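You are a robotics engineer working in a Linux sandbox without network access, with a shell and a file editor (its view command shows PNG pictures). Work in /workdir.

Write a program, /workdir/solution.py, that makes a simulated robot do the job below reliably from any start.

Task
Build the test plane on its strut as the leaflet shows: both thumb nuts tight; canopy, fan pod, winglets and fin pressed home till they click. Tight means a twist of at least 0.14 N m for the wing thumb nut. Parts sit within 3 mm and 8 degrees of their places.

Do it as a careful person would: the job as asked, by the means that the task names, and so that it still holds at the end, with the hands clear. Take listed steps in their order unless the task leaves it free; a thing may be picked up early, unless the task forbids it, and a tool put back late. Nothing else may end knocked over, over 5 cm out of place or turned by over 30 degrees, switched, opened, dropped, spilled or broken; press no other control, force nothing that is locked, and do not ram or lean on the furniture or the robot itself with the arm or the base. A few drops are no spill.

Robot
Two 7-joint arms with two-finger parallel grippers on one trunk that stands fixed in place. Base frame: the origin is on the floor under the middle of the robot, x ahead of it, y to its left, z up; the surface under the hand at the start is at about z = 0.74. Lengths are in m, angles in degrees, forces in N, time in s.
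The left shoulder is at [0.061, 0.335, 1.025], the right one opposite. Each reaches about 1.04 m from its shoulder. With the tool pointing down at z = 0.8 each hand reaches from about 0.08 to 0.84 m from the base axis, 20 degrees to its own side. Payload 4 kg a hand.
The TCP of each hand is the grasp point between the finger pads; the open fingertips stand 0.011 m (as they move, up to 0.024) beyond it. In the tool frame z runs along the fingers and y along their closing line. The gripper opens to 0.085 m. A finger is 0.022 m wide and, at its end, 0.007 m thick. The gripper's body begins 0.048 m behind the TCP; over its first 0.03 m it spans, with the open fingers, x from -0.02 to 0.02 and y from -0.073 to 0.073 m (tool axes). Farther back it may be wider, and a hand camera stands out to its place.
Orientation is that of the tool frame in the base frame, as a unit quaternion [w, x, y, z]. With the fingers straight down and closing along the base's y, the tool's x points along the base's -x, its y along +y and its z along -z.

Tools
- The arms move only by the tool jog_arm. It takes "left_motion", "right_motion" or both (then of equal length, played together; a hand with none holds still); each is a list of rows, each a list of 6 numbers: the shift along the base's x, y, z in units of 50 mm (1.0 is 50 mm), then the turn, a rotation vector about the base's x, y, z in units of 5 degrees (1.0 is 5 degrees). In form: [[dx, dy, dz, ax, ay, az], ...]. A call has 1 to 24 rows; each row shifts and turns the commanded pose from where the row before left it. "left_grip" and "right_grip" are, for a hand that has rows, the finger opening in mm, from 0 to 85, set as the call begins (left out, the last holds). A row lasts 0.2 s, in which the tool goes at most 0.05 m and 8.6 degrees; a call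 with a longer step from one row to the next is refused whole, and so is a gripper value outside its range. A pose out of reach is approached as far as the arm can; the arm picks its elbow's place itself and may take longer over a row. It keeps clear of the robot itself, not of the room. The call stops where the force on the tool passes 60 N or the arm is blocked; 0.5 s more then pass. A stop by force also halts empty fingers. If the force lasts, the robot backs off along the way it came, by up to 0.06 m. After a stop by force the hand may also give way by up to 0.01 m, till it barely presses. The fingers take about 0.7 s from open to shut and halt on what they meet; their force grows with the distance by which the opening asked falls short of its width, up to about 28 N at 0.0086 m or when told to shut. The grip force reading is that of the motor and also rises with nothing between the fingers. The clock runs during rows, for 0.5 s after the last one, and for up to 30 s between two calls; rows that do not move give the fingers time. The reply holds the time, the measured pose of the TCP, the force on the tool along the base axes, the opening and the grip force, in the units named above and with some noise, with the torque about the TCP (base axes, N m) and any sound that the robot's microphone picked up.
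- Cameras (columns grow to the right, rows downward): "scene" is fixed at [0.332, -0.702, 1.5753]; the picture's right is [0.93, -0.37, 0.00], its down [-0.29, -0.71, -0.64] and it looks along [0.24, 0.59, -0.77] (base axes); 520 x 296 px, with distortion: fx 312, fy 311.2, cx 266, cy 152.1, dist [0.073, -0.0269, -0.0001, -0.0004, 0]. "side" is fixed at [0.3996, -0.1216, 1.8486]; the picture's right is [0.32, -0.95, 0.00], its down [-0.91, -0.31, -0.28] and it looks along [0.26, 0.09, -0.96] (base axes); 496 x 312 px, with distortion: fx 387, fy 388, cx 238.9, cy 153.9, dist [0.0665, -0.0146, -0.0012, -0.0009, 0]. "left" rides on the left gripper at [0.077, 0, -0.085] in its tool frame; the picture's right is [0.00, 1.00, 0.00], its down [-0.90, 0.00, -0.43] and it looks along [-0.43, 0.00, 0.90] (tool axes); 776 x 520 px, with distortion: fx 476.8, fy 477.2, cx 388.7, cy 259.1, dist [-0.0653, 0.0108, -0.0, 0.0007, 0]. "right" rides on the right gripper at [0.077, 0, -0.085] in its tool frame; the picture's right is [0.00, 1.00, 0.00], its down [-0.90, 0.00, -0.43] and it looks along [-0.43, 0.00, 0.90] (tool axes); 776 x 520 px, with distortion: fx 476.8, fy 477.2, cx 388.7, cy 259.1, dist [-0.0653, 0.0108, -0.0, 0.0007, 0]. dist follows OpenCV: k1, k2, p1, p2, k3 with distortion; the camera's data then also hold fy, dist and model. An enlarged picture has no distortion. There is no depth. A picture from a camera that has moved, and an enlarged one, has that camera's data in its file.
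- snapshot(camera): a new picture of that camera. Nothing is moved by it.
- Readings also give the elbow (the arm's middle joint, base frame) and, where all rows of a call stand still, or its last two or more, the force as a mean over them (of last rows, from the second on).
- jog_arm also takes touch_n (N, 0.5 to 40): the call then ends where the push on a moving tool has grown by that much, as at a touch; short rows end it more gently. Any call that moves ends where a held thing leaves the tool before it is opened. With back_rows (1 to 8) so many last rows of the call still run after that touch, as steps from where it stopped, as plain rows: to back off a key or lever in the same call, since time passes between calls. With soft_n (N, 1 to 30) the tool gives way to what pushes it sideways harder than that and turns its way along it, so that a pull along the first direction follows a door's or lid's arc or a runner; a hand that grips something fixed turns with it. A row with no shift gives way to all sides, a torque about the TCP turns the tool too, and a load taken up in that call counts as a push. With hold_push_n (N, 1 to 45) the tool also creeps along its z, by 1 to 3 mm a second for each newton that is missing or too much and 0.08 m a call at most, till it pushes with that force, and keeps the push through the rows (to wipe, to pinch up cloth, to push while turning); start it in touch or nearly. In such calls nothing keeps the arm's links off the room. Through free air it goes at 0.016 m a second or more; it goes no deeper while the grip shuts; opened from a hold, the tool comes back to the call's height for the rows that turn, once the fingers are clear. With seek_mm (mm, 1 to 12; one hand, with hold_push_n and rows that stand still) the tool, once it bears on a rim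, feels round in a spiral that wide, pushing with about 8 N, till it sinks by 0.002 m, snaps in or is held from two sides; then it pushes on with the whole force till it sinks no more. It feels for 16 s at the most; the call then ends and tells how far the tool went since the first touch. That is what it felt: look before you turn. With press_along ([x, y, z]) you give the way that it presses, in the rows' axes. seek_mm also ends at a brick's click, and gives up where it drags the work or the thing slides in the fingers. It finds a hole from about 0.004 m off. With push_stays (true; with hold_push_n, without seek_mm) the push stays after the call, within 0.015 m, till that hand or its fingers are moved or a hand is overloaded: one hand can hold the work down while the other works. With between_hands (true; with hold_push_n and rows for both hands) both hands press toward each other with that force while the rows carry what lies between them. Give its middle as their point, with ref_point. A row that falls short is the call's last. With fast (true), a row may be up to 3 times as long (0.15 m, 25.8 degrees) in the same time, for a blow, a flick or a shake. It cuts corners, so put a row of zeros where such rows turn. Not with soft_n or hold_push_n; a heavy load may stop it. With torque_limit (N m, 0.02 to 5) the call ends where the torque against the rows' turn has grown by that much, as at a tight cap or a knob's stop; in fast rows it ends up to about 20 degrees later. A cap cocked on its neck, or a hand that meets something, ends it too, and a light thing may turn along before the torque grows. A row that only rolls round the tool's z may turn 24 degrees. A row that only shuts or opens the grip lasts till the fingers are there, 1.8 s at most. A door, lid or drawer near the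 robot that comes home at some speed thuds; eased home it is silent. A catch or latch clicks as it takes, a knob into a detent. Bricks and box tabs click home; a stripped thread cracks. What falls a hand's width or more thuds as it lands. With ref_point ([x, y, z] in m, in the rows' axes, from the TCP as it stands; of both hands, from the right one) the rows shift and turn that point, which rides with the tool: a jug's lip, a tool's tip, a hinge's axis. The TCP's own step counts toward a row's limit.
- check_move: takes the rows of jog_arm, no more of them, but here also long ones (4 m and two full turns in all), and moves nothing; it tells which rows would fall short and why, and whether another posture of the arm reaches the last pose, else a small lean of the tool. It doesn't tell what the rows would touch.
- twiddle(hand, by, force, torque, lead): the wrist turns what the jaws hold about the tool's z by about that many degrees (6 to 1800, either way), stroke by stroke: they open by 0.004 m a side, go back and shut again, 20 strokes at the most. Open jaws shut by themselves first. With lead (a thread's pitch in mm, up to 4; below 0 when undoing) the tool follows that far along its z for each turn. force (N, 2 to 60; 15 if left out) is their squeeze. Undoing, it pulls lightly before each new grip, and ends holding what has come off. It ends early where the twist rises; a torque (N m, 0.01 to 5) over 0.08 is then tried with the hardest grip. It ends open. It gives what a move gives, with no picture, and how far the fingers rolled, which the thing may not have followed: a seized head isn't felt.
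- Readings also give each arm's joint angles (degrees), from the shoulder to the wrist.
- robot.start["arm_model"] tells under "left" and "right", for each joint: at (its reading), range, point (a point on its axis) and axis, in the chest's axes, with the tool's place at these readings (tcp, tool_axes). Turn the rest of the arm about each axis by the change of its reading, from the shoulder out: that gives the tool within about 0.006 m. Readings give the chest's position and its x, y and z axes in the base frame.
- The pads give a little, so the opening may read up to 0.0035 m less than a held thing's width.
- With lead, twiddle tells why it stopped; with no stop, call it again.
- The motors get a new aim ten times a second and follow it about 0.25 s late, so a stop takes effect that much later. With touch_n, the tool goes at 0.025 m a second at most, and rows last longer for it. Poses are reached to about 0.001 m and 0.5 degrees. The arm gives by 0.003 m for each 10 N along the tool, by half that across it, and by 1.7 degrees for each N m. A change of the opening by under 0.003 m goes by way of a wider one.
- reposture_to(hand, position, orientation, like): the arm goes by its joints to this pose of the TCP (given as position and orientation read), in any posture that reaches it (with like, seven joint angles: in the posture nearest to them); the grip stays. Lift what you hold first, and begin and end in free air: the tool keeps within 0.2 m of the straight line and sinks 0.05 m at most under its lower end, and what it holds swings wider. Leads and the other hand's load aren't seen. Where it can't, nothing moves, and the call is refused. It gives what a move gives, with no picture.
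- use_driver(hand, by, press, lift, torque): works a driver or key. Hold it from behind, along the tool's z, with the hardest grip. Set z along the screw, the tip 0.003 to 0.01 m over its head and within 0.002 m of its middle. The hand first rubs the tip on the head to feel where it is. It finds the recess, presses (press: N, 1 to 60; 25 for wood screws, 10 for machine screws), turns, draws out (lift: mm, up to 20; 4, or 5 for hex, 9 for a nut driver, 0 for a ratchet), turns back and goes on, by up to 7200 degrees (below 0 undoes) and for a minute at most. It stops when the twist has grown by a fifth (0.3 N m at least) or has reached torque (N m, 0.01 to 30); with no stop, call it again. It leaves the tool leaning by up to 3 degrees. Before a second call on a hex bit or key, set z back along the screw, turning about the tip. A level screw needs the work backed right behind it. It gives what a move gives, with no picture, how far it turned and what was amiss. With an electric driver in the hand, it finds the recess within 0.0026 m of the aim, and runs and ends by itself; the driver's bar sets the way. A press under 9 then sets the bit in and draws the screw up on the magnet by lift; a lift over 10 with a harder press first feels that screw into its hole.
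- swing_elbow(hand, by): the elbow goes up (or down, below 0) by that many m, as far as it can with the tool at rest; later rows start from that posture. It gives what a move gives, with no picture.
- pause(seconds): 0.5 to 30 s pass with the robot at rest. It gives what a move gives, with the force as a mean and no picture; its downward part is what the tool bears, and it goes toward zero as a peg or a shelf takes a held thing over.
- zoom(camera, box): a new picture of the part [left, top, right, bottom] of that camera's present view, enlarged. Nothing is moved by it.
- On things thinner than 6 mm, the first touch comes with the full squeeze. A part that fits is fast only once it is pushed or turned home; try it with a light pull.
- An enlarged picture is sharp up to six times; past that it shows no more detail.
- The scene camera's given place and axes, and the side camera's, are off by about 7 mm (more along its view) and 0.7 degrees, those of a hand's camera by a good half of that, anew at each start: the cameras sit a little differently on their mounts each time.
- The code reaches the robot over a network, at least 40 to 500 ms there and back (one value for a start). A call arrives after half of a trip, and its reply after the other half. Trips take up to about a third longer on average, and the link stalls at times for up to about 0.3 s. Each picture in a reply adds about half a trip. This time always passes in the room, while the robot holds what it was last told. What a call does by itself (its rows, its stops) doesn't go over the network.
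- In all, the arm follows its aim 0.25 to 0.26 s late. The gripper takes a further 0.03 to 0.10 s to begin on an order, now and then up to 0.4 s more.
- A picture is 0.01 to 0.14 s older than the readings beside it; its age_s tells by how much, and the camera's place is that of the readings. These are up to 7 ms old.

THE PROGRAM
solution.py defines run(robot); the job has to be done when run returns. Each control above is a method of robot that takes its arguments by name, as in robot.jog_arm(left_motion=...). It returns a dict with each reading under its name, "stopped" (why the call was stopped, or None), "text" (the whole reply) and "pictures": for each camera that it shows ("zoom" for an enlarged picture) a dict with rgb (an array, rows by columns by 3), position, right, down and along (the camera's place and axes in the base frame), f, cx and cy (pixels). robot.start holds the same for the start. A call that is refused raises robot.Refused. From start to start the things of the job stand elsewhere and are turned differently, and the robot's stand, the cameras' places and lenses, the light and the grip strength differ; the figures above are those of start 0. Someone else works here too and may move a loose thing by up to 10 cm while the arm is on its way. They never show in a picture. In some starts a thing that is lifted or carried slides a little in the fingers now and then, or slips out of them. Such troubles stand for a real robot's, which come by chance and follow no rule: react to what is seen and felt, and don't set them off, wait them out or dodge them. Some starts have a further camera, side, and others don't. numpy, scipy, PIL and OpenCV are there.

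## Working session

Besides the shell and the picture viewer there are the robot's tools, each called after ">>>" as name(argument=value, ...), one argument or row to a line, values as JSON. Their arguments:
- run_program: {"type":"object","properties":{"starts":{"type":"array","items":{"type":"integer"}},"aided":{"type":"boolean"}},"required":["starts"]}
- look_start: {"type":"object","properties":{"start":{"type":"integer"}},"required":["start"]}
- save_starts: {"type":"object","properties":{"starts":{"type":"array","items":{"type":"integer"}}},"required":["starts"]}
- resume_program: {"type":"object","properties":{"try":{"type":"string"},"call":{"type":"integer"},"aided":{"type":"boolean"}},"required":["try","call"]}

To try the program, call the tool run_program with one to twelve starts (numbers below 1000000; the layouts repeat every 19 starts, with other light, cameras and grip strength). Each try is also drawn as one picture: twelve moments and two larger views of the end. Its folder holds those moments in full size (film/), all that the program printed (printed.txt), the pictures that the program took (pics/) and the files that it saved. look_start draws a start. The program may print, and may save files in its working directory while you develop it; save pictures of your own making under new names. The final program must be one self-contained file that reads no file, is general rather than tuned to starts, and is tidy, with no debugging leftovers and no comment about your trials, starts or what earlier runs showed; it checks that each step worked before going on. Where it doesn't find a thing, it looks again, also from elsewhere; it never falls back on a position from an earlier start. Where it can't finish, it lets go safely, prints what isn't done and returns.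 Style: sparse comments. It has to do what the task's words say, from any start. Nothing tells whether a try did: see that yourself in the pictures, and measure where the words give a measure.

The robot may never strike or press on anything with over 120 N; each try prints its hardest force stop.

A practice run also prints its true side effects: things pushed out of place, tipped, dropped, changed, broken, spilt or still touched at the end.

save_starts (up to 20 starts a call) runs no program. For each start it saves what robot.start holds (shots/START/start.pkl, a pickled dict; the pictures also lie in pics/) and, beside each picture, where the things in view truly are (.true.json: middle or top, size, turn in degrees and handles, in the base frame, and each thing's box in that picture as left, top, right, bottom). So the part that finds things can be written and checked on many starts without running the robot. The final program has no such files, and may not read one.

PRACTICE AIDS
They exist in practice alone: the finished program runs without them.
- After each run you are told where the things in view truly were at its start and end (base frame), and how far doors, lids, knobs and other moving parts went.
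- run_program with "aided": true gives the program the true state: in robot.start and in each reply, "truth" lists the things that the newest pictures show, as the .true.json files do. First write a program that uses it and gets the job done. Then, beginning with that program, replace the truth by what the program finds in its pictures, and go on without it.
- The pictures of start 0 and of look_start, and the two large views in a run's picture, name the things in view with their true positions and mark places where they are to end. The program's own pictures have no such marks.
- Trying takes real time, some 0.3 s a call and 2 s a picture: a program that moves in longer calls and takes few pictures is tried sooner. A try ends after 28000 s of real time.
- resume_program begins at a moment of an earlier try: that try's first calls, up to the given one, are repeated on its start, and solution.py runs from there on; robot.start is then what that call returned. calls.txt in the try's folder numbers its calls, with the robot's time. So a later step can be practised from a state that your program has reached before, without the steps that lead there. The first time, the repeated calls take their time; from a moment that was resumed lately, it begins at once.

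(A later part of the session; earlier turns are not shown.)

>>> run_program(
  starts=[47,49],
  aided=true,
)

```text
start 47: the program ran to its end; ended at 959 s after 428 calls; force stops 0; side effects: none; picture: runs/032_start47/film.png
truly, at the start (base frame, m): nose weight middle [0.66, -0.319, 0.751], turned 7.0 degrees; flight battery middle [0.727, -0.011, 0.755], turned -115.0 degrees; receiver middle [0.578, -0.312, 0.755], turned -128.0 degrees; tail servo middle [0.762, -0.196, 0.755], turned -129.0 degrees; tail servo middle [0.37, 0.013, 0.755], turned -72.0 degrees; main wing middle [0.625, 0.405, 0.766], turned -90.0 degrees; tailplane middle [0.649, 0.544, 0.742], turned -117.0 degrees; aerial middle [0.715, -0.135, 0.776], turned -90.0 degrees; canopy middle [0.479, 0.024, 0.752], turned -33.0 degrees; fan pod middle [0.516, 0.248, 0.763], turned -57.0 degrees; tail fin middle [0.585, -0.137, 0.779], turned -90.0 degrees; wing thumb nut middle [0.373, -0.139, 0.746], turned -109.0 degrees; wing thumb nut middle [0.728, 0.196, 0.746], turned 90.0 degrees; winglet middle [0.63, -0.139, 0.77], turned -90.0 degrees; winglet middle [0.673, -0.139, 0.77], turned -90.0 degrees
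truly, at the end (base frame, m): flight battery middle [0.625, 0.233, 0.821], turned -90.0 degrees; receiver middle [0.625, 0.198, 0.821], turned -92.0 degrees; tail servo middle [0.625, 0.048, 0.82], turned -90.0 degrees; tail servo middle [0.625, 0.084, 0.82], turned -90.0 degrees; main wing middle [0.624, 0.139, 0.831], turned -90.0 degrees; tailplane middle [0.625, -0.04, 0.822], turned -90.0 degrees; aerial middle [0.625, 0.023, 0.838], turned -90.0 degrees; canopy middle [0.625, 0.233, 0.832], turned -90.0 degrees; fan pod middle [0.624, 0.141, 0.857], turned -90.0 degrees; tail fin middle [0.625, -0.042, 0.847], turned -90.0 degrees; wing thumb nut middle [0.663, 0.144, 0.835], turned -63.0 degrees; wing thumb nut middle [0.587, 0.144, 0.835], turned 146.0 degrees; winglet middle [0.483, 0.135, 0.843], turned -90.0 degrees; winglet middle [0.765, 0.136, 0.843], turned -90.0 degrees
The test plane is built.
sim time 959.3 calls 428 pictures 66 cpu 57

start 49: the program ran to its end; ended at 1124 s after 435 calls; force stops 0; side effects: none; picture: runs/032_start49/film.png
truly, at the start (base frame, m): nose weight middle [0.502, -0.304, 0.751], turned -117.0 degrees; flight battery middle [0.68, -0.348, 0.755], turned -94.0 degrees; receiver middle [0.493, -0.39, 0.755], turned 32.0 degrees; tail servo middle [0.682, -0.17, 0.755], turned -152.0 degrees; tail servo middle [0.542, -0.41, 0.755], turned -148.0 degrees; main wing middle [0.72, 0.022, 0.752], turned -170.0 degrees; tailplane middle [0.625, 0.38, 0.751], turned -124.0 degrees; aerial middle [0.715, -0.235, 0.776], turned -90.0 degrees; canopy middle [0.532, 0.133, 0.752], turned 105.0 degrees; fan pod middle [0.553, -0.027, 0.763], turned -4.0 degrees; tail fin middle [0.585, -0.237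, 0.779], turned -90.0 degrees; wing thumb nut middle [0.401, 0.161, 0.746], turned -21.0 degrees; wing thumb nut middle [0.41, -0.241, 0.746], turned -129.0 degrees; winglet middle [0.63, -0.238, 0.77], turned -90.0 degrees; winglet middle [0.673, -0.238, 0.77], turned -90.0 degrees
truly, at the end (base frame, m): nose weight middle [0.625, 0.167, 0.824], turned -90.0 degrees; flight battery middle [0.625, 0.133, 0.821], turned -90.0 degrees; receiver middle [0.625, 0.099, 0.821], turned 90.0 degrees; tail servo middle [0.625, -0.051, 0.82], turned -90.0 degrees; tail servo middle [0.625, -0.015, 0.82], turned -90.0 degrees; main wing middle [0.624, 0.04, 0.831], turned -90.0 degrees; tailplane middle [0.625, -0.14, 0.822], turned -90.0 degrees; aerial middle [0.625, -0.077, 0.838], turned -90.0 degrees; canopy middle [0.625, 0.133, 0.832], turned -90.0 degrees; fan pod middle [0.624, 0.042, 0.857], turned -91.0 degrees; tail fin middle [0.625, -0.142, 0.847], turned -90.0 degrees; wing thumb nut middle [0.587, 0.044, 0.835], turned 51.0 degrees; wing thumb nut middle [0.663, 0.044, 0.835], turned -66.0 degrees; winglet middle [0.483, 0.037, 0.843], turned -90.0 degrees; winglet middle [0.765, 0.036, 0.843], turned -90.0 degrees
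The test plane is built.
sim time 1124.1 calls 435 pictures 64 cpu 65
```

```bash
cd /workdir; for r in 47 49; do echo "--- $r"; grep -n '==\|!!' runs/032_start$r/log.txt | cut -c1-190; done
```

```text
--- 47
62:== MOVE nose weight right relay w22 sqTrue tilt 0/0 cost 0.2 from [ 660.1 -320.   740. ] [ 9.9 -0.  -0. ] to [400. 180. 740.] [0. 0. 0.]
84:== MOVE nose weight left mount w22 sqTrue tilt 0/0 cost 0.2 from [401.  179.3 740. ] [ 0.  0. -0.] to [624.7 267.5 815.4] [90.  0. -0.]
112:== SITS nose weight [ 0.  -0.3  0. ] [ 0.  -0.3  0.2] ([0.625, 0.267, 0.824], 90.0, 0)
113:== DONE nose weight
115:== MOVE battery right mount w23 sqTrue tilt 25/25 cost 1.4 from [727.2 -11.4 740. ] [65.4  0.  -0. ] to [624.7 233.2 810.2] [90.  0. -0.]
141:== SITS battery [-0.2 -0.2  0.6] [ 0.1 -0.2  0.1] ([0.625, 0.233, 0.821], -90.0, 0)
142:== DONE battery
144:== MOVE receiver right mount w24 sqTrue tilt 20/20 cost 1.1 from [ 576.7 -312.5  740.1] [51.2  0.  -0. ] to [624.7 199.  810.2] [90.  0. -0.]
174:== SITS receiver [-0.5  0.1  0.2] [-0.  -0.5 -0.1] ([0.625, 0.198, 0.821], -92.0, 0)
175:== DONE receiver
177:== MOVE servo left mount w12 sqTrue tilt 0/0 cost 0.3 from [368.4  12.4 740. ] [109.9   0.    0. ] to [624.6  83.8 804.9] [90.  0. -0.]
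205:== SITS servo [-0.1 -0.1 -0.2] [-0.  0. -0.] ([0.625, 0.084, 0.82], -90.0, 0)
206:== DONE servo
208:== MOVE servo right mount w12 sqTrue tilt 0/0 cost 0.4 from [ 761.9 -196.2  740. ] [49.1  0.  -0. ] to [624.6  47.8 804.9] [90.  0. -0.]
234:== SITS servo [-0.1 -0.3  0.3] [0.  0.1 0.1] ([0.625, 0.048, 0.82], -90.0, 0)
235:== DONE servo
243:== MOVE canopy left mount w38 sqTrue tilt 0/0 cost 0.0 from [478.4  24.  739.6] [147.1   0.   -0. ] to [624.7 233.2 819.9] [90.  0. -0.]
262:== DONE canopy
277:== MOVE tailplane left mount w40 sqTrue tilt 0/0 cost 0.0 from [648.4 543.8 740.8] [63.3  0.  -0. ] to [624.5 -40.6 819.9] [90.  0. -0.]
305:== SITS tailplane [-0.5 -0.2  0.4] [ 0.1 -0.3  0.2] ([0.625, -0.04, 0.822], -90.0, 0)
306:== DONE tailplane
318:== MOVE wing left mount w18 sqTrue tilt 1/0 cost 0.0 from [624.4 408.8 753.5] [90.1  1.3  0.1] to [624.6 144.  819.9] [90.  0. -0.]
344:== SITS wing [-1.   1.   0.3] [0.2 0.3 0.2] ([0.624, 0.139, 0.832], -90.0, 0)
345:== DONE wing
347:== MOVE thumb nut left mount w20 sqTrue tilt 0/0 cost 0.0 from [727.5 196.5 740. ] [-0. -0.  0.] to [586.6 144.  834. ] [90.  0. -0.]
377:== SITS thumb nut [-0.2  0.3  5.3] [-0.  -0.1  0.1] ([0.587, 0.144, 0.84], 157.0, 0)
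378:== DONE thumb nut
380:== MOVE thumb nut left mount w20 sqTrue tilt 0/0 cost 0.2 from [ 372.5 -139.4  740. ] [-0. -0. -0.] to [662.6 144.  834. ] [90.  0. -0.]
408:== SITS thumb nut [-0.1  0.   4.9] [-0.   0.   0.2] ([0.663, 0.144, 0.84], -22.0, 0)
409:== DONE thumb nut
411:== TIGHTEN
466:== SITS thumb nut [ 0.1 -0.1 -0.2] [ 0.   0.  -0.1] ([0.663, 0.144, 0.835], -63.0, 0)
468:== TIGHTEN
518:== SITS thumb nut [-0.   0.3  0. ] [ 0.   0.  -0.2] ([0.587, 0.144, 0.835], 146.0, 0)
520:== MOVE winglet left mount w4 sqTrue tilt 20/20 cost 1.0 from [ 672.5 -135.4  751.4] [90. -0. -0.] to [764.8 139.2 824.2] [90.1  0.3  0.2]
539:== DONE winglet
541:== MOVE winglet right mount w4 sqTrue tilt 0/0 cost 0.7 from [ 629.  -135.4  751.4] [90. -0. -0.] to [482.4 138.6 825.1] [90.1  0.3  0.2]
564:== DONE winglet
566:== MOVE fan pod left mount w30 sqTrue tilt 0/0 cost 0.0 from [515.6 248.8 740. ] [124.2  -0.    0. ] to [623.7 141.  832.4] [90.1  0.3  0.2]
591:   hold fan pod !! SLID [-0.3 -0.4 -0.7] [0.  0.8 0. ] true ([-0.8, 1.3, 0.2], 6, 1)
609:== SITS fan pod [-0.5 -0.1  0.7] [-0.  -0.9 -0. ] ([0.624, 0.141, 0.857], -90.0, 0)
610:== PRESS
616:== DONE fan pod
618:== MOVE aerial right mount w10 sqTrue tilt 0/0 cost 0.4 from [ 714.5 -135.4  748.4] [90. -0. -0.] to [624.5  22.7 810.3] [90.  0. -0.]
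646:== SITS aerial [ 0.  -0.2  0.2] [ 0.   0.  -0.3] ([0.625, 0.023, 0.838], -90.0, 0)
647:== DONE aerial
649:== MOVE fin right mount w4 sqTrue tilt 0/0 cost 0.0 from [ 584.5 -135.4  745.2] [90. -0. -0.] to [624.6 -41.  812.4] [90.  -0.3  0.2]
667:== DONE fin
--- 49
62:== MOVE nose weight right mount w22 sqTrue tilt 15/15 cost 0.8 from [ 502.4 -305.1  740. ] [63.6  0.  -0. ] to [625.4 167.2 815.4] [90.  0. -0.]
92:== SITS nose weight [-0.4  0.   0.1] [ 0.  -0.4 -0. ] ([0.625, 0.167, 0.824], -90.0, 0)
93:== DONE nose weight
95:== MOVE battery right mount w23 sqTrue tilt 10/10 cost 0.6 from [ 681.  -349.3  740.1] [86.3  0.  -0. ] to [625.4 132.9 810.2] [90.  0. -0.]
123:== SITS battery [-0.   0.2  0.6] [ 0.   0.  -0.2] ([0.625, 0.133, 0.821], -90.0, 0)
124:== DONE battery
126:== MOVE receiver right mount w24 sqTrue tilt 0/0 cost 0.6 from [ 493.  -391.1  740. ] [32.1  0.  -0. ] to [625.4  98.6 810.2] [90.  0. -0.]
139:   hold receiver !! SLID [-0.4  0.7  3.6] [ 0.1 -0.1 -0. ] true ([0.8, -0.3, 4.8], 0, 0)
154:== SITS receiver [ 0.  -0.3  0.1] [-0.1 -0.1  0.2] ([0.625, 0.099, 0.821], 90.0, 0)
155:== DONE receiver
157:== MOVE servo right mount w12 sqTrue tilt 0/0 cost 0.2 from [ 542.6 -410.7  740.2] [32.9 -0.   0. ] to [625.4 -16.5 804.9] [90.  0. -0.]
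189:== SITS servo [-0.2  0.   0.5] [ 0.   0.2 -0.1] ([0.625, -0.015, 0.82], -90.0, 0)
190:== DONE servo
192:== MOVE servo right mount w12 sqTrue tilt 10/10 cost 0.7 from [ 682.7 -170.3  740.4] [28.3 -0.  -0. ] to [625.4 -52.6 804.9] [90.  0. -0.]
222:== SITS servo [-0.2 -0.3  0.7] [-0.   0.1  0.1] ([0.625, -0.051, 0.82], -90.0, 0)
223:== DONE servo
231:== MOVE canopy left mount w38 sqTrue tilt 0/0 cost 0.2 from [532.7 132.1 739.9] [-75.5  -0.   -0. ] to [625.4 132.9 819.9] [90.  0. -0.]
254:== DONE canopy
266:== MOVE tailplane left mount w40 sqTrue tilt 9/15 cost 0.6 from [624.9 379.4 749.6] [56.5  4.7  7.4] to [ 625.4 -140.9  819.9] [90.  0. -0.]
293:== SITS tailplane [0.6 0.1 0.8] [ 0.2  0.3 -0.2] ([0.625, -0.14, 0.822], -90.0, 0)
294:== DONE tailplane
308:== MOVE fan pod right relay w30 sqTrue tilt 5/5 cost 0.2 from [552.9 -27.8 740. ] [175.9  -0.   -0. ] to [419.4 -60.  740. ] [0. 0. 0.]
333:== MOVE wing left mount w18 sqTrue tilt 10/10 cost 0.4 from [724.1  22.7 740.3] [10.4  0.  -0. ] to [625.4  43.6 819.9] [90.  0. -0.]
365:== SITS wing [-0.6  0.7  0. ] [ 0.1  1.1 -0.2] ([0.624, 0.04, 0.832], -90.0, 0)
366:== DONE wing
368:== MOVE thumb nut left mount w20 sqTrue tilt 0/0 cost 0.0 from [400.4 161.  740. ] [ 0. -0. -0.] to [587.4  43.6 834. ] [90.  0. -0.]
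399:== SITS thumb nut [-0.4  0.3  5.3] [-0.  -0.1  0.2] ([0.587, 0.044, 0.84], 68.0, 0)
400:== DONE thumb nut
402:== MOVE thumb nut right mount w20 sqTrue tilt 5/5 cost 0.3 from [ 410.2 -241.5  740. ] [0. 0. 0.] to [663.4  43.6 834. ] [90.  0. -0.]
432:== SITS thumb nut [-0.2 -0.2  5.2] [-0.   0.2  0.1] ([0.663, 0.044, 0.84], -24.0, 0)
433:== DONE thumb nut
435:== TIGHTEN
487:== SITS thumb nut [-0.   0.1  0.1] [-0.  -0.2  0. ] ([0.663, 0.044, 0.835], -66.0, 0)
489:== TIGHTEN
546:== SITS thumb nut [-0.1  0.3 -0. ] [-0.  -0.3 -0. ] ([0.587, 0.044, 0.835], 51.0, 0)
548:== MOVE winglet right mount w22 sqTrue tilt 25/24 cost 1.7 from [ 673.8 -235.4  751.1] [90.1  0.   0. ] to [765.9  39.2 824.7] [90.1  1.1 -0.2]
569:== DONE winglet
571:== MOVE winglet right mount w4 sqTrue tilt 0/1 cost 0.7 from [ 630.3 -235.4  751.1] [90.1  0.   0. ] to [483.5  38.8 824. ] [90.1  1.1 -0.2]
590:== DONE winglet
592:== MOVE fan pod right mount w30 sqTrue tilt 0/1 cost 0.0 from [420.6 -59.7 740. ] [-0. -0. -0.] to [624.7  41.2 832.1] [90.1  1.1 -0.2]
611:== DONE fan pod
613:== MOVE aerial right mount w10 sqTrue tilt 0/0 cost 0.4 from [ 715.8 -235.3  748.1] [90.1  0.   0. ] to [625.4 -77.7 810.3] [90.  0. -0.]
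638:== SITS aerial [ 0.1 -0.  -0.1] [0.  0.3 0.1] ([0.625, -0.077, 0.838], -90.0, 0)
639:== DONE aerial
641:== MOVE fin right mount w4 sqTrue tilt 0/0 cost 0.0 from [ 585.8 -235.5  744.9] [90.1  0.   0. ] to [ 625.4 -140.4  812.8] [90.2  0.3 -0.2]
663:== DONE fin
```

View /workdir/runs/032_start47/film.png

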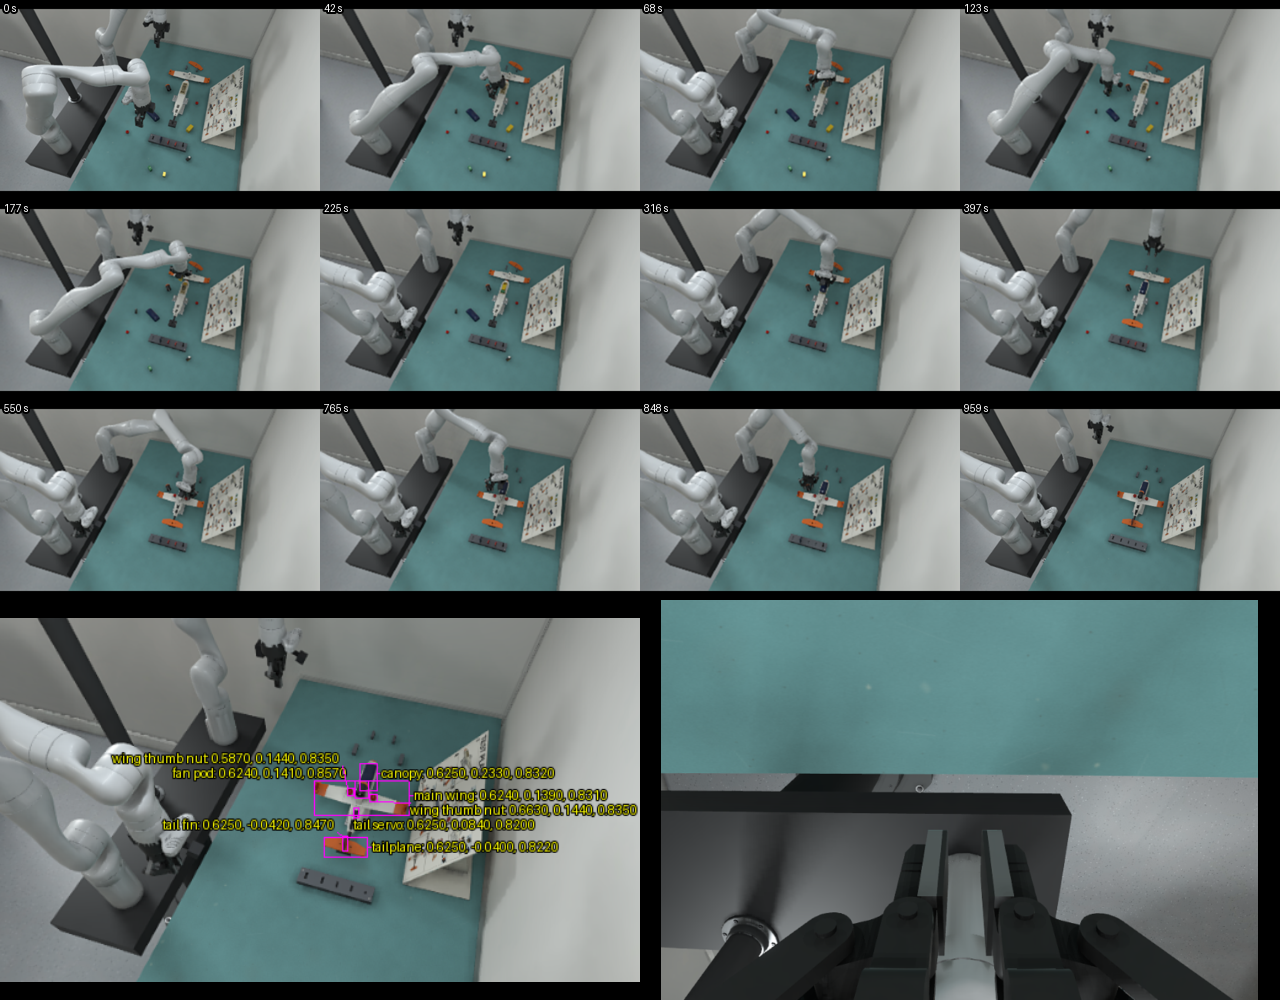

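>>> run_program(
  starts=[51,52,53,55,56],
  aided=true,
)

```text
start 51: the program ran to its end; ended at 971 s after 431 calls; force stops 0; side effects: none; picture: runs/033_start51/film.png
truly, at the start (base frame, m): nose weight middle [0.681, -0.236, 0.751], turned 41.0 degrees; flight battery middle [0.685, -0.414, 0.755], turned 36.0 degrees; receiver middle [0.488, -0.432, 0.755], turned -127.0 degrees; tail servo middle [0.77, -0.09, 0.755], turned 22.0 degrees; tail servo middle [0.816, -0.404, 0.755], turned 132.0 degrees; main wing middle [0.625, 0.205, 0.766], turned -90.0 degrees; tailplane middle [0.712, 0.318, 0.742], turned -115.0 degrees; aerial middle [0.715, -0.335, 0.776], turned -90.0 degrees; canopy middle [0.524, 0.044, 0.752], turned -23.0 degrees; fan pod middle [0.444, -0.307, 0.763], turned -147.0 degrees; tail fin middle [0.585, -0.337, 0.779], turned -90.0 degrees; wing thumb nut middle [0.537, -0.039, 0.746], turned 20.0 degrees; wing thumb nut middle [0.411, 0.018, 0.746], turned -180.0 degrees; winglet middle [0.63, -0.338, 0.77], turned -90.0 degrees; winglet middle [0.673, -0.338, 0.77], turned -90.0 degrees
truly, at the end (base frame, m): nose weight middle [0.625, 0.066, 0.824], turned -90.0 degrees; flight battery middle [0.625, 0.033, 0.821], turned 90.0 degrees; receiver middle [0.625, -0.002, 0.821], turned -90.0 degrees; tail servo middle [0.625, -0.116, 0.82], turned -90.0 degrees; tail servo middle [0.625, -0.151, 0.82], turned -90.0 degrees; main wing middle [0.625, -0.059, 0.831], turned -90.0 degrees; tailplane middle [0.625, -0.239, 0.822], turned -90.0 degrees; aerial middle [0.625, -0.177, 0.838], turned -90.0 degrees; canopy middle [0.625, 0.033, 0.832], turned -90.0 degrees; fan pod middle [0.625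, -0.057, 0.857], turned -90.0 degrees; tail fin middle [0.625, -0.242, 0.847], turned -90.0 degrees; wing thumb nut middle [0.663, -0.056, 0.835], turned 5.0 degrees; wing thumb nut middle [0.587, -0.056, 0.835], turned -140.0 degrees; winglet middle [0.484, -0.063, 0.843], turned -90.0 degrees; winglet middle [0.766, -0.063, 0.843], turned -90.0 degrees
The test plane is built.
sim time 971.2 calls 431 pictures 68 cpu 81

start 52: the program ran to its end; ended at 1721 s after 694 calls; force stops 0; side effects: none; picture: runs/033_start52/film.png
truly, at the start (base frame, m): nose weight middle [0.394, -0.085, 0.751], turned 179.0 degrees; flight battery middle [0.655, -0.162, 0.755], turned -84.0 degrees; receiver middle [0.558, -0.177, 0.755], turned 93.0 degrees; tail servo middle [0.763, -0.244, 0.755], turned -36.0 degrees; tail servo middle [0.43, -0.482, 0.755], turned -143.0 degrees; main wing middle [0.563, 0.274, 0.765], turned 81.0 degrees; tailplane middle [0.608, 0.409, 0.742], turned -67.0 degrees; aerial middle [0.715, -0.285, 0.776], turned -90.0 degrees; canopy middle [0.478, -0.015, 0.752], turned 171.0 degrees; fan pod middle [0.774, -0.32, 0.763], turned 33.0 degrees; tail fin middle [0.585, -0.287, 0.779], turned -90.0 degrees; wing thumb nut middle [0.762, -0.12, 0.746], turned -95.0 degrees; wing thumb nut middle [0.526, -0.095, 0.746], turned 71.0 degrees; winglet middle [0.63, -0.288, 0.77], turned -90.0 degrees; winglet middle [0.673, -0.288, 0.77], turned -90.0 degrees
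truly, at the end (base frame, m): nose weight middle [0.625, 0.117, 0.824], turned 90.0 degrees; flight battery middle [0.625, 0.083, 0.821], turned -90.0 degrees; receiver middle [0.625, 0.048, 0.821], turned 90.0 degrees; tail servo middle [0.625, -0.066, 0.82], turned -90.0 degrees; tail servo middle [0.625, -0.102, 0.82], turned -90.0 degrees; main wing middle [0.624, -0.01, 0.831], turned -90.0 degrees; tailplane middle [0.625, -0.19, 0.822], turned -89.0 degrees; aerial middle [0.715, -0.285, 0.776], turned -90.0 degrees; canopy middle [0.625, 0.083, 0.832], turned -90.0 degrees; fan pod middle [0.774, -0.32, 0.763], turned 33.0 degrees; tail fin middle [0.585, -0.287, 0.779], turned -90.0 degrees; wing thumb nut middle [0.663, -0.006, 0.835], turned 101.0 degrees; wing thumb nut middle [0.587, -0.006, 0.835], turned 143.0 degrees; winglet middle [0.63, -0.288, 0.77], turned -90.0 degrees; winglet middle [0.765, -0.009, 0.843], turned -89.0 degrees; leaflet middle [0.911, -0.01, 0.873], turned -91.0 degrees
stopped on purpose
sim time 1721.2 calls 694 pictures 125 cpu 298

start 53: the program ran to its end; ended at 341 s after 159 calls; force stops 0; side effects: none; picture: runs/033_start53/film.png
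truly, at the start (base frame, m): nose weight middle [0.403, -0.191, 0.751], turned 30.0 degrees; flight battery middle [0.51, -0.335, 0.755], turned 130.0 degrees; receiver middle [0.758, -0.185, 0.755], turned -28.0 degrees; tail servo middle [0.845, -0.355, 0.755], turned 91.0 degrees; tail servo middle [0.505, -0.427, 0.755], turned -2.0 degrees; main wing middle [0.675, 0.255, 0.766], turned -90.0 degrees; tailplane middle [0.757, 0.344, 0.751], turned -110.0 degrees; aerial middle [0.765, -0.285, 0.776], turned -90.0 degrees; canopy middle [0.522, -0.157, 0.752], turned 116.0 degrees; fan pod middle [0.834, -0.435, 0.763], turned 73.0 degrees; tail fin middle [0.635, -0.287, 0.779], turned -90.0 degrees; wing thumb nut middle [0.899, -0.269, 0.746], turned 164.0 degrees; wing thumb nut middle [0.721, -0.136, 0.746], turned 117.0 degrees; winglet middle [0.68, -0.288, 0.77], turned -90.0 degrees; winglet middle [0.723, -0.288, 0.77], turned -90.0 degrees
truly, at the end (base frame, m): nose weight middle [0.675, 0.117, 0.824], turned 90.0 degrees; flight battery middle [0.675, 0.083, 0.821], turned 90.0 degrees; receiver middle [0.675, 0.049, 0.821], turned 91.0 degrees; tail servo middle [0.358, -0.03, 0.746], turned -63.0 degrees; tail servo middle [0.675, -0.066, 0.82], turned -90.0 degrees; main wing middle [0.675, 0.255, 0.766], turned -90.0 degrees; tailplane middle [0.757, 0.344, 0.751], turned -110.0 degrees; aerial middle [0.765, -0.285, 0.776], turned -90.0 degrees; canopy middle [0.522, -0.157, 0.752], turned 116.0 degrees; fan pod middle [0.834, -0.435, 0.763], turned 73.0 degrees; tail fin middle [0.635, -0.287, 0.779], turned -90.0 degrees; wing thumb nut middle [0.899, -0.269, 0.746], turned 164.0 degrees; wing thumb nut middle [0.721, -0.136, 0.746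], turned 117.0 degrees; winglet middle [0.68, -0.288, 0.77], turned -90.0 degrees; winglet middle [0.723, -0.288, 0.77], turned -90.0 degrees
stopped on purpose
sim time 340.8 calls 157 pictures 34 cpu 59

start 55: the program ran to its end; ended at 1107 s after 478 calls; force stops 0; side effects: none; picture: runs/033_start55/film.png
truly, at the start (base frame, m): nose weight middle [0.694, -0.369, 0.751], turned -149.0 degrees; flight battery middle [0.528, -0.073, 0.755], turned 49.0 degrees; receiver middle [0.528, -0.141, 0.755], turned 14.0 degrees; tail servo middle [0.567, -0.381, 0.755], turned -66.0 degrees; tail servo middle [0.827, -0.335, 0.755], turned 112.0 degrees; main wing middle [0.731, 0.143, 0.752], turned 6.0 degrees; tailplane middle [0.809, 0.341, 0.742], turned -103.0 degrees; aerial middle [0.765, -0.285, 0.776], turned -90.0 degrees; canopy middle [0.576, 0.099, 0.752], turned 96.0 degrees; fan pod middle [0.757, -0.447, 0.763], turned -8.0 degrees; tail fin middle [0.635, -0.287, 0.779], turned -90.0 degrees; wing thumb nut middle [0.58, -0.164, 0.746], turned -17.0 degrees; wing thumb nut middle [0.434, -0.401, 0.746], turned 23.0 degrees; winglet middle [0.68, -0.288, 0.77], turned -90.0 degrees; winglet middle [0.723, -0.288, 0.77], turned -90.0 degrees
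truly, at the end (base frame, m): nose weight middle [0.675, 0.117, 0.824], turned 90.0 degrees; flight battery middle [0.675, 0.083, 0.821], turned 90.0 degrees; receiver middle [0.675, 0.049, 0.821], turned 90.0 degrees; tail servo middle [0.675, -0.065, 0.82], turned -90.0 degrees; tail servo middle [0.675, -0.101, 0.82], turned -91.0 degrees; main wing middle [0.675, -0.01, 0.831], turned -90.0 degrees; tailplane middle [0.675, -0.19, 0.822], turned -90.0 degrees; aerial middle [0.675, -0.126, 0.838], turned -90.0 degrees; canopy middle [0.675, 0.083, 0.832], turned -90.0 degrees; fan pod middle [0.675, -0.008, 0.857], turned -90.0 degrees; tail fin middle [0.675, -0.192, 0.847], turned -90.0 degrees; wing thumb nut middle [0.637, -0.006, 0.835], turned -30.0 degrees; wing thumb nut middle [0.713, -0.006, 0.835], turned -43.0 degrees; winglet middle [0.81, -0.208, 0.742], turned 140.0 degrees; winglet middle [0.534, -0.014, 0.843], turned -90.0 degrees
The test plane is built.
sim time 1106.8 calls 478 pictures 72 cpu 80

start 56: the program ran to its end; ended at 973 s after 419 calls; force stops 0; side effects: none; picture: runs/033_start56/film.png
truly, at the start (base frame, m): nose weight middle [0.754, -0.451, 0.751], turned 10.0 degrees; flight battery middle [0.717, -0.118, 0.755], turned 86.0 degrees; receiver middle [0.549, -0.014, 0.755], turned -127.0 degrees; tail servo middle [0.551, -0.325, 0.755], turned -54.0 degrees; tail servo middle [0.395, -0.128, 0.755], turned 149.0 degrees; main wing middle [0.625, 0.305, 0.766], turned -90.0 degrees; tailplane middle [0.621, 0.403, 0.756], turned -85.0 degrees; aerial middle [0.715, -0.235, 0.776], turned -90.0 degrees; canopy middle [0.529, -0.113, 0.752], turned 2.0 degrees; fan pod middle [0.711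, -0.189, 0.763], turned -77.0 degrees; tail fin middle [0.585, -0.237, 0.779], turned -90.0 degrees; wing thumb nut middle [0.696, 0.078, 0.746], turned 134.0 degrees; wing thumb nut middle [0.734, -0.362, 0.746], turned 33.0 degrees; winglet middle [0.63, -0.238, 0.77], turned -90.0 degrees; winglet middle [0.673, -0.238, 0.77], turned -90.0 degrees
truly, at the end (base frame, m): nose weight middle [0.625, 0.167, 0.824], turned 90.0 degrees; flight battery middle [0.625, 0.132, 0.821], turned 90.0 degrees; receiver middle [0.625, 0.099, 0.821], turned -91.0 degrees; tail servo middle [0.625, -0.015, 0.82], turned -90.0 degrees; tail servo middle [0.625, -0.051, 0.82], turned -90.0 degrees; main wing middle [0.626, 0.041, 0.831], turned -90.0 degrees; tailplane middle [0.625, -0.139, 0.822], turned -90.0 degrees; aerial middle [0.625, -0.076, 0.838], turned -90.0 degrees; canopy middle [0.625, 0.133, 0.832], turned -90.0 degrees; fan pod middle [0.626, 0.043, 0.857], turned -90.0 degrees; tail fin middle [0.625, -0.142, 0.847], turned -90.0 degrees; wing thumb nut middle [0.663, 0.044, 0.835], turned 156.0 degrees; wing thumb nut middle [0.587, 0.044, 0.835], turned 94.0 degrees; winglet middle [0.485, 0.037, 0.843], turned -90.0 degrees; winglet middle [0.767, 0.038, 0.843], turned -90.0 degrees
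The test plane is built.
sim time 973.2 calls 419 pictures 64 cpu 66
```

```bash
cd /workdir; for r in 51 52 53 55 56; do echo "--- $r"; grep -n '!!\|relay\|PRESS\|FOUND\|DRAG\|TOP' runs/033_start$r/log.txt | cut -c1-190; done
```

```text
--- 51
286:== MOVE thumb nut right relay w20 sqTrue tilt 0/0 cost 0.0 from [535.9 -39.1 740. ] [0. 0. 0.] to [400. -80. 740.] [0. 0. 0.]
354:!! TROUBLE the fingers missed the thumb nut
355:!! step the fingers missed the thumb nut
374:== FOUND thumb nut [345.1 -25.4 745.9] up [0. 0. 1.] tilt 0 score 0.86 alike 0.93 7.9s true ([0.346, -0.026, 0.746], 21.0, 0)
--- 52
89:!! NOT IDENTIFIED servo [584.5 345.4 750.4] up [0. 0. 1.] tilt 0 score 0.02 alike 0.32 8.5s true ([0.763, -0.244, 0.755], -36.0, 0)
103:== FOUND servo [664.7 342.5 752.6] up [ 0.54  0.   -0.84] tilt 148 score 0.55 alike 0.71 8.0s true ([0.763, -0.244, 0.755], -36.0, 0)
119:   hold nose weight !! SLID [-0.2  0.9  4. ] [0.  0.4 0. ] true ([1.2, -0.4, 3.0], 0, 0)
135:== MOVE battery right relay w44 sqTrue tilt 15/15 cost 1.7 from [ 655.3 -162.7  740.1] [94.8  0.  -0. ] to [500. 120. 740.] [30.  0.  0.]
190:== MOVE receiver right relay w14 sqTrue tilt 0/0 cost 0.5 from [ 557.4 -177.6  740.1] [93.8  0.  -0. ] to [500. 100. 740.] [0. 0. 0.]
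276:== MOVE servo left relay w32 sqTrue tilt 43/60 cost 7.5 from [664.3 350.4 765. ] [-86.8 -32.4 180. ] to [ 427.4 -187.2  745.9] [-30.   0.  90.]
286:!! TROUBLE the servo has moved
287:!! step the servo has moved
310:== FOUND servo [585.9 348.2 752.5] up [ 0.54 -0.   -0.84] tilt 148 score 0.55 alike 0.70 7.7s true ([0.625, -0.066, 0.82], -90.0, 0)
311:== MOVE servo left relay w12 sqTrue tilt 2/2 cost 6.6 from [586.  340.3 765. ] [  90.4  -32.4 -180. ] to [500.  107.9 765. ] [ -90.   -32.4 -180. ]
317:!! TROUBLE the servo has moved
318:!! step the servo has moved
341:!! NOT IDENTIFIED servo [665.3 345.6 747.3] up [0. 0. 1.] tilt 0 score 0.03 alike 0.33 7.6s true ([0.625, -0.066, 0.82], -90.0, 0)
355:!! NOT IDENTIFIED servo [584.5 345.6 748.5] up [0. 0. 1.] tilt 0 score 0.02 alike 0.32 7.3s true ([0.625, -0.066, 0.82], -90.0, 0)
374:!! NOT IDENTIFIED servo [665.6 345.5 747. ] up [0. 0. 1.] tilt 0 score 0.02 alike 0.33 5.9s true ([0.625, -0.066, 0.82], -90.0, 0)
388:!! NOT IDENTIFIED servo [584.4 345.3 748. ] up [0. 0. 1.] tilt 0 score 0.03 alike 0.32 6.6s true ([0.625, -0.066, 0.82], -90.0, 0)
402:!! NOT IDENTIFIED servo [540.9 238.5 752. ] up [0. 0. 1.] tilt 0 score 0.08 alike 0.41 16.0s true ([0.625, -0.066, 0.82], -90.0, 0)
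438:!! NOT IDENTIFIED servo [ 624.9 -102.6  819.8] up [0. 0. 1.] tilt 0 score 0.13 alike 0.00 2.4s true ([0.625, -0.066, 0.82], -90.0, 0)
458:!! NOT IDENTIFIED servo [538.1 239.3 749.3] up [0. 0. 1.] tilt 0 score 0.10 alike 0.38 12.0s true ([0.625, -0.066, 0.82], -90.0, 0)
472:!! NOT IDENTIFIED servo [ 624.  -103.1  820.4] up [0. 0. 1.] tilt 0 score 0.10 alike 0.43 1.4s true ([0.625, -0.066, 0.82], -90.0, 0)
505:!! NOT IDENTIFIED servo [708.9 255.1 737.9] up [0. 0. 1.] tilt 0 score 0.17 alike 0.51 11.2s true ([0.625, -0.066, 0.82], -90.0, 0)
520:!! NOT IDENTIFIED servo [710.6 254.5 739.2] up [0. 0. 1.] tilt 0 score 0.11 alike 0.47 10.5s true ([0.625, -0.066, 0.82], -90.0, 0)
551:== FOUND servo [ 429.9 -482.   755.1] up [0. 0. 1.] tilt 0 score 0.74 alike 0.67 5.9s true ([0.43, -0.482, 0.755], -143.0, 0)
744:!! TROUBLE a part slipped out of the fingers
745:!! step a part slipped out of the fingers
768:!! NOT SITS thumb nut False ([0.587, -0.006, 0.84], 159.0, 0)
769:!! NOT DONE thumb nut
786:== FOUND thumb nut [704.3 -84.9 746. ] up [ 0. -0.  1.] tilt 0 score 0.85 alike 0.93 5.2s true ([0.704, -0.085, 0.746], -83.0, 0)
941:   hold winglet !! SLID [-7.6 -1.2 -1.8] [ -0.  -18.1  -0. ] true ([0.5, -0.5, 0.7], 0, 0)
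953:   hold winglet !! SLID [-7.7 -1.1 -1.8] [ -0.  -17.3   0. ] true ([0.2, 0.5, 0.6], 17, 17)
973:== PRESS
979:!! NOT DONE winglet
980:!! TROUBLE the winglet is not home
981:!! step the winglet is not home
996:!! TROUBLE the fingers missed the winglet
997:!! step the fingers missed the winglet
1019:!! NOT SITS winglet [-0.  -1.5  2.7] [-0.2  0.2 -1.2] ([0.767, -0.009, 0.843], -105.0, 63)
1020:== PRESS
1027:!! NOT DONE winglet
1074:== PRESS
1080:!! NOT DONE winglet
1081:!! TROUBLE the winglet is not home
1082:!! step the winglet is not home
--- 53
138:   hold receiver !! SLID [ 0.3 -0.8  3.6] [-0.  -1.2 -0. ] true ([2.0, -0.3, 3.4], 0, 0)
182:== MOVE servo right relay w32 sqTrue tilt 15/15 cost 1.7 from [ 846.5 -355.7  740. ] [-89.5   0.    0. ] to [440. -40. 740.] [-30.   0.   0.]
194:!! TROUBLE a part slipped out of the fingers
195:!! step a part slipped out of the fingers
214:== FOUND servo [358.5 -29.3 746.3] up [ 0. -1.  0.] tilt 90 score 0.81 alike 0.83 10.0s true ([0.358, -0.03, 0.746], -63.0, 90)
215:== MOVE servo right relay w32 sqTrue tilt 25/65 cost 4.1 from [371.7 -22.7 746.3] [116.6  -0.  -90. ] to [440. -40. 740.] [0. 0. 0.]
227:!! REFUSED reposture_to {'hand': 'right', 'position': [0.44019304414890637, -0.06001308856843392, 0.97], 'orientation': [np.float64(-0.37992819659091526), np.float64(0.5963678105290182),
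238:!! TROUBLE the right arm refuses: it found no way there; nothing moved
239:!! step the right arm refuses: it found no way there; nothing moved
241:== MOVE servo right relay w32 sqTrue tilt 25/65 cost 4.1 from [371.4 -23.2 746.4] [116.3  -0.  -90. ] to [400. -80. 740.] [30.  0.  0.]
252:!! REFUSED reposture_to {'hand': 'right', 'position': [0.4099361056315988, -0.09740244298480824, 0.97], 'orientation': [np.float64(-0.46531511027177885), np.float64(0.42169572290644286),
263:!! TROUBLE the right arm refuses: it found no way there; nothing moved
264:!! step the right arm refuses: it found no way there; nothing moved
--- 55
388:!! NOT SITS thumb nut False ([0.635, -0.016, 0.838], 88.0, 33)
389:!! NOT DONE thumb nut
390:!! TROUBLE the thumb nut is not home
391:!! step the thumb nut is not home
415:!! NOT SITS thumb nut False ([0.635, -0.016, 0.838], 88.0, 33)
416:!! NOT DONE thumb nut
439:== FOUND thumb nut [635.4 -15.7 838.2] up [ 0.55 -0.    0.83] tilt 34 score 0.91 alike 0.95 5.0s true ([0.635, -0.016, 0.838], 88.0, 33)
643:   hold winglet !! SLID [ 0.4 -0.9 -1.9] [-1.2  0.7 -0.3] true ([1.9, -0.7, -3.0], 0, 2)
--- 56
290:== MOVE thumb nut left relay w20 sqTrue tilt 0/0 cost 0.0 from [696.8  78.  740. ] [-0. -0.  0.] to [400.  80. 740.] [0. 0. 0.]
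```

```bash
cd /workdir && sed -n '620,720p' runs/033_start55/log.txt | cut -c1-230
```

```text
   fit aligned joined score 0.67 n646 moved [ 0.6 -0.3  0.1] [-0. -0.  0.]
   fit in_place thumb nut score 0.86 n56 moved [ 0.1  0.2 -0.2] [-0.   0.1  0. ]
   fit in_place thumb nut score 0.65 n56 moved [-0.4  0.2 -0.6] [-0.1 -0.3  0. ]
   fit in_place thumb nut score 0.37 n56 moved [0.2 0.1 0.1] [-0.  0.  0.]
   fit in_place thumb nut score 0.43 n56 moved [-0.1  0.1 -0.1] [ 0. -0.  0.]
   alike 0.92 376
== SITS thumb nut [ 0.1  0.2 -0.2] [ 0.   0.1 -0. ] ([0.637, -0.006, 0.835], -30.0, 0)
-- state 393
== MOVE winglet right mount w22 sqTrue tilt 27/28 cost 1.8 from [ 679.3 -284.5  751. ] [90.  0.  0.] to [816.3 -10.3 824.6] [90.2 -1.4  0.1]
#394 t950 jog_ l motion=15 -> [ 302.4  331.  1058.4] tilt0 F [0.3, 0.1, 0.2] w30.0 J [-24.   7.]
#395 t952 repo l  -> [ 300.8  330.8 1054.6] tilt0 F [0.7, 0.7, 0.0] w30.0 J [-0.  0.]
#396 t956 jog_ r motion=9 grip=36.0 -> [ 657.  -323.4  971. ] tilt27 F [-0.4, 0.6, -0.3] w35.7 J [ 1. 23.]
#397 t957 jog_ r motion=5 -> [ 656.6 -326.9  853.6] tilt27 F [0.1, 0.3, 0.8] w35.7 J [-2. 33.]
#398 picture v398 zoom
   fit check winglet score 0.97 n119 moved [-0.7 -0.6 -0. ] [-0.1 -0.1 -0.1]
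   alike 0.93 289
#399 t961 jog_ r touch_n=4 motion=9 -> [ 675.2 -303.8  796.7] tilt27 F [0.0, -0.6, 0.1] w35.7 J [-4. 34.]
#400 t963 jog_ r touch_n=4 motion=2 -> [ 676.3 -301.8  790.8] tilt27 F [0.0, 0.7, 0.8] w35.7 J [-4. 34.]
#401 t964 jog_ r motion=1 -> [ 675.3 -302.5  792.1] tilt27 F [-0.2, -0.4, 0.1] w35.7 J [-4. 34.]
#402 t966 jog_ r motion=3 grip=0.0 -> [ 676.  -302.4  792.7] tilt27 F [0.6, 1.0, 1.9] w21.7 J [-4. 34.]
#403 t970 jog_ r motion=15 -> [800.2 -28.4 971.9] tilt28 F [-0.3, -1.2, -0.3] w21.7 J [  6. -14.]
#404 t971 jog_ r motion=4 -> [815.3 -27.9 888.9] tilt28 F [-0.7, -0.5, -2.8] w21.7 J [  5. -11.]
#405 picture v405 zoom
   hold winglet !! SLID [ 0.4 -0.9 -1.9] [-1.2  0.7 -0.3] true ([1.9, -0.7, -3.0], 0, 2)
   fit aligned wing score 0.81 n99 moved [0.4 0.2 0. ] [-0.  -0.  -0.1]
#406 t973 jog_ r touch_n=8 motion=2 -> [814.6 -30.6 873.1] tilt29 F [-0.3, 0.2, 0.0] w21.7 J [ 4. -9.]
#407 t974 jog_ r touch_n=4 motion=6 -> [814.7 -30.1 872. ] tilt29 F [-0.2, -0.5, 1.8] w21.7 J [ 4. -9.] stopped in row 4 (right hand): TOUCH; 
#408 t975 jog_ r touch_n=8 motion=1 -> [813.  -29.9 871.9] tilt29 F [0.1, 0.6, -1.0] w21.7 J [ 4. -9.]
#409 t977 jog_ r touch_n=4 motion=6 -> [812.3 -28.5 865. ] tilt28 F [0.1, 0.8, -5.8] w21.7 J [ 4. -9.] heard: snap stopped in row 4 (right hand): TOUCH; 
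#410 t978 jog_ r motion=1 grip=30.0 -> [813.3 -29.3 869.9] tilt29 F [0.7, -0.1, 0.7] w30.4 J [ 3. -8.] heard: pop
#411 t980 jog_ r motion=6 -> [794.7 -57.9 935.9] tilt29 F [-0.2, 0.5, 0.5] w30.4 J [ 4. -8.]
== DONE winglet
-- state 411
== MOVE winglet right mount w4 sqTrue tilt 0/1 cost 0.0 from [ 722.8 -284.5  751. ] [90.  0.  0.] to [533.9 -11.2 825.2] [90.2 -1.4  0.1]
#412 t984 jog_ r motion=15 grip=18.0 -> [ 724.3 -292.4  973.2] tilt1 F [0.2, 0.4, 0.2] w18.3 J [ 6. 88.]
#413 t985 jog_ r motion=5 -> [ 723.5 -291.2  866.5] tilt1 F [0.1, 1.0, -0.1] w18.3 J [ 5. 89.]
#414 picture v414 zoom
   fit check winglet score 0.89 n148 moved [-0.3 -0.5  0. ] [ 0.  0. -0.]
   alike 0.91 241
#415 t989 jog_ r touch_n=4 motion=9 -> [ 723.3 -289.9  799.5] tilt0 F [-0.5, 0.7, 0.2] w18.3 J [ 6. 90.]
#416 t990 jog_ r touch_n=4 motion=2 -> [ 723.3 -290.5  794.9] tilt0 F [-0.1, 1.0, 0.8] w18.3 J [ 6. 90.]
#417 t991 jog_ r motion=2 -> [ 723.3 -290.2  791.5] tilt0 F [0.3, -0.1, -0.7] w18.3 J [ 6. 90.]
#418 t993 jog_ r motion=3 grip=0.0 -> [ 723.4 -290.2  791.9] tilt0 F [-0.5, 0.4, -0.7] w3.7 J [ 6. 90.]
#419 t997 jog_ r motion=16 -> [535.6 -19.5 971.7] tilt1 F [-0.3, 0.2, 0.4] w3.7 J [ 4. 60.]
#420 t998 jog_ r motion=4 -> [535.1 -20.9 893.7] tilt1 F [0.1, 0.4, -0.6] w3.7 J [ 5. 61.]
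#421 picture v421 zoom
   hold winglet  [-0.7 -0.2 -0. ] [ 0. -0. -0.] true ([0.2, -0.0, -0.1], 1, 1)
   fit aligned wing score 0.57 n224 moved [-0.1 -0.1  0. ] [-0.  -0.  -0.1]
#422 t1000 jog_ r touch_n=8 motion=2 -> [534.2 -18.7 878.6] tilt2 F [-1.1, 0.4, -0.3] w3.7 J [ 4. 61.]
#423 t1002 jog_ r touch_n=4 motion=6 -> [533.9 -17.6 868.8] tilt2 F [1.1, -0.2, -0.4] w3.7 J [ 4. 61.]
#424 t1004 jog_ r hold_push_n=10 press_along=[-0.0, 0.02, -1.0] motion=6 -> [534.  -17.  864.8] tilt1 F [-2.4, -1.5, 9.3] w3.7 J [ 4. 61.] heard: snap
#425 t1005 jog_ r motion=1 grip=12.0 -> [533.9 -16.9 864.7] tilt1 F [-0.2, 0.4, 0.2] w11.8 J [ 4. 60.]
#426 t1007 jog_ r motion=6 -> [533.4 -18.9 927.5] tilt2 F [-0.3, -1.1, 0.9] w11.8 J [ 4. 60.]
== DONE winglet
-- state 426
== MOVE fan pod right mount w30 sqTrue tilt 0/1 cost 0.1 from [ 756.8 -447.6  740. ] [172.1  -0.    0. ] to [675.2  -8.9 832.8] [90.2 -1.4  0.1]
#427 t1011 jog_ r motion=15 grip=44.0 -> [ 718.8 -445.3  964.6] tilt0 F [-0.1, -0.1, -0.3] w43.9 J [24.  8.]
#428 t1013 repo r  -> [ 719.2 -441.7  970.3] tilt0 F [0.3, -0.1, 1.0] w43.9 J [0. 2.]
#429 t1015 jog_ r motion=6 -> [ 759.7 -448.9  855.6] tilt0 F [0.2, 0.1, 0.3] w43.9 J [1. 2.]
#430 picture v430 zoom
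   fit check fan pod score 0.90 n168 moved [ 0.6 -0.9  0. ] [ 0.   0.  -0.3]
   alike 0.92 1894
#431 t1019 jog_ r touch_n=4 motion=9 -> [ 758.1 -446.2  790.7] tilt0 F [0.6, -0.4, -0.1] w43.9 J [1. 2.]
#432 t1020 jog_ r touch_n=4 motion=2 -> [ 757.3 -449.   785.4] tilt0 F [-0.6, 0.2, -0.8] w43.9 J [1. 2.]
#433 t1021 jog_ r motion=1 -> [ 758.9 -447.5  786.7] tilt0 F [0.8, -0.6, 0.3] w43.9 J [1. 2.]
#434 t1023 jog_ r motion=3 grip=0.0 -> [ 758.3 -448.   785.9] tilt0 F [-0.4, -0.3, 1.2] w29.8 J [1. 2.]
#435 t1027 jog_ r motion=18 -> [655.  -20.7 968.7] tilt1 F [-0.4, -0.2, -0.9] w29.8 J [  14. -113.]
#436 t1029 jog_ r motion=4 -> [674.5 -13.1 906.8] tilt1 F [0.0, 0.6, -0.9] w29.8 J [  14. -113.]
#437 picture v437 zoom
   hold fan pod  [-0.9 -0.2 -0. ] [-0.  -0.1 -0. ] true ([1.3, 0.4, -0.8], 2, 2)
   fit aligned wing score 0.78 n356 moved [ 0.5 -0.4  0. ] [-0. -0. -0.]
#438 t1030 jog_ r touch_n=8 motion=2 -> [675.3 -13.6 890.7] tilt1 F [0.1, -0.1, -1.2] w29.8 J [  14. -113.]
#439 t1032 jog_ r touch_n=4 motion=7 -> [675.5 -13.9 889. ] tilt1 F [-0.2, 0.9, 0.7] w29.8 J [  14. -113.] stopped in row 3 (right hand): TOUCH; 
#440 t1033 jog_ r touch_n=8 motion=1 -> [675.7 -13.8 891.3] tilt1 F [0.1, 0.0, -0.1] w29.8 J [  14. -112.]
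#441 t1034 jog_ r touch_n=4 motion=7 -> [675.4 -14.2 888.9] tilt1 F [-1.2, 0.3, 0.8] w29.8 J [  14. -112.] stopped in row 4 (right hand): TOUCH; 
#442 t1040 jog_ r hold_push_n=8 press_along=[-0.0, 0.02, -1.0] seek_mm=2.5 motion=6 -> [674.7  -9.6 879.2] tilt1 F [-0.2, -0.7, 0.9] w29.8 J [  14. -113.] the right tool went since the first touch: [-0.0007, 0.0042, -0.0096] heard
#443 t1040 jog_ r motion=1 grip=38.0 -> [674.6  -9.6 879.1] tilt1 F [0.2, 0.9, 0.5] w38.5 J [  14. -113.]
#444 t1042 jog_ r motion=6 -> [674.7 -11.9 947.6] tilt1 F [0.7, -0.5, -0.3] w38.5 J [  14. -114.]
== DONE fan pod
-- state 444
== MOVE aerial right mount w10 sqTrue tilt 0/0 cost 0.4 from [ 764.8 -284.5  748. ] [90.  0.  0.] to [ 674.7 -126.9  810.3] [90.  0. -0.]
#445 t1049 jog_ r motion=24 grip=24.0 -> [ 728.1 -286.9  969.9] tilt0 F [-0.3, 0.0, 0.3] w24.3 J [-12.  84.]
#446 t1050 repo r  -> [ 727.5 -287.5  969.7] tilt0 F [0.2, -0.5, -0.6] w24.3 J [-0. 86.]
#447 t1052 jog_ r motion=6 -> [ 764.3 -286.   855.3] tilt0 F [0.4, -0.8, -0.7] w24.3 J [-0. 86.]
#448 picture v448 zoom
   fit check aerial score 0.85 n145 moved [-0.1 -0.6  0. ] [ 0. -0. -0.]
   alike 0.91 263
#449 t1056 jog_ r touch_n=4 motion=9 -> [ 765.5 -283.4  788.8] tilt0 F [0.3, 0.5, -0.6] w24.3 J [-0. 86.]
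#450 t1058 jog_ r touch_n=4 motion=2 -> [ 765.2 -284.8  784.5] tilt0 F [-0.2, -0.8, -0.9] w24.3 J [-1. 86.]
#451 t1059 jog_ r motion=3 grip=0.0 -> [ 765.2 -284.8  784.4] tilt0 F [0.0, -0.9, -0.7] w10.0 J [-1. 86.]
#452 t1062 jog_ r motion=11 -> [ 674.7 -129.   972.4] tilt0 F [-0.6, 0.2, -0.6] w10.0 J [-2. 71.]
#453 t1064 jog_ r motion=5 -> [ 673.9 -127.   878.1] tilt0 F [-0.1, -0.2, -0.3] w10.0 J [-0. 72.]
#454 picture v454 zoom
   hold aerial  [-1.3 -0.  -0. ] [-0. -0.  0.] true ([0.4, 0.1, -0.3], 0, 0)
   fit aligned joined score 0.83 n289 moved [ 0.6 -0.7  0. ] [0. 0. 0.]
#455 t1066 jog_ r touch_n=8 motion=2 -> [ 675.8 -125.2  858.8] tilt0 F [-0.7, -0.1, -0.2] w10.0 J [-1. 72.]
#456 t1068 jog_ r touch_n=4 motion=7 -> [ 675.3 -126.2  853.5] tilt0 F [0.0, -0.2, 0.2] w10.0 J [-0. 71.] stopped in row 5 (right hand): TOUCH; 
#457 t1069 jog_ r touch_n=8 motion=1 -> [ 675.1 -126.   858.2] tilt0 F [-0.9, -0.4, 0.2] w10.0 J [-0. 71.]
#458 t1071 jog_ r touch_n=4 motion=7 -> [ 675.5 -126.6  846.6] tilt0 F [-1.6, -1.0, 3.6] w10.0 J [-1. 72.]
#459 t1072 jog_ r motion=1 grip=18.0 -> [ 675.3 -126.5  844.2] tilt0 F [0.9, 1.6, -0.3] w17.7 J [-1. 72.]
#460 t1074 jog_ r motion=6 -> [ 674.8 -125.7  914. ] tilt0 F [-0.4, 0.1, 0.7] w17.7 J [-1. 72.]
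```

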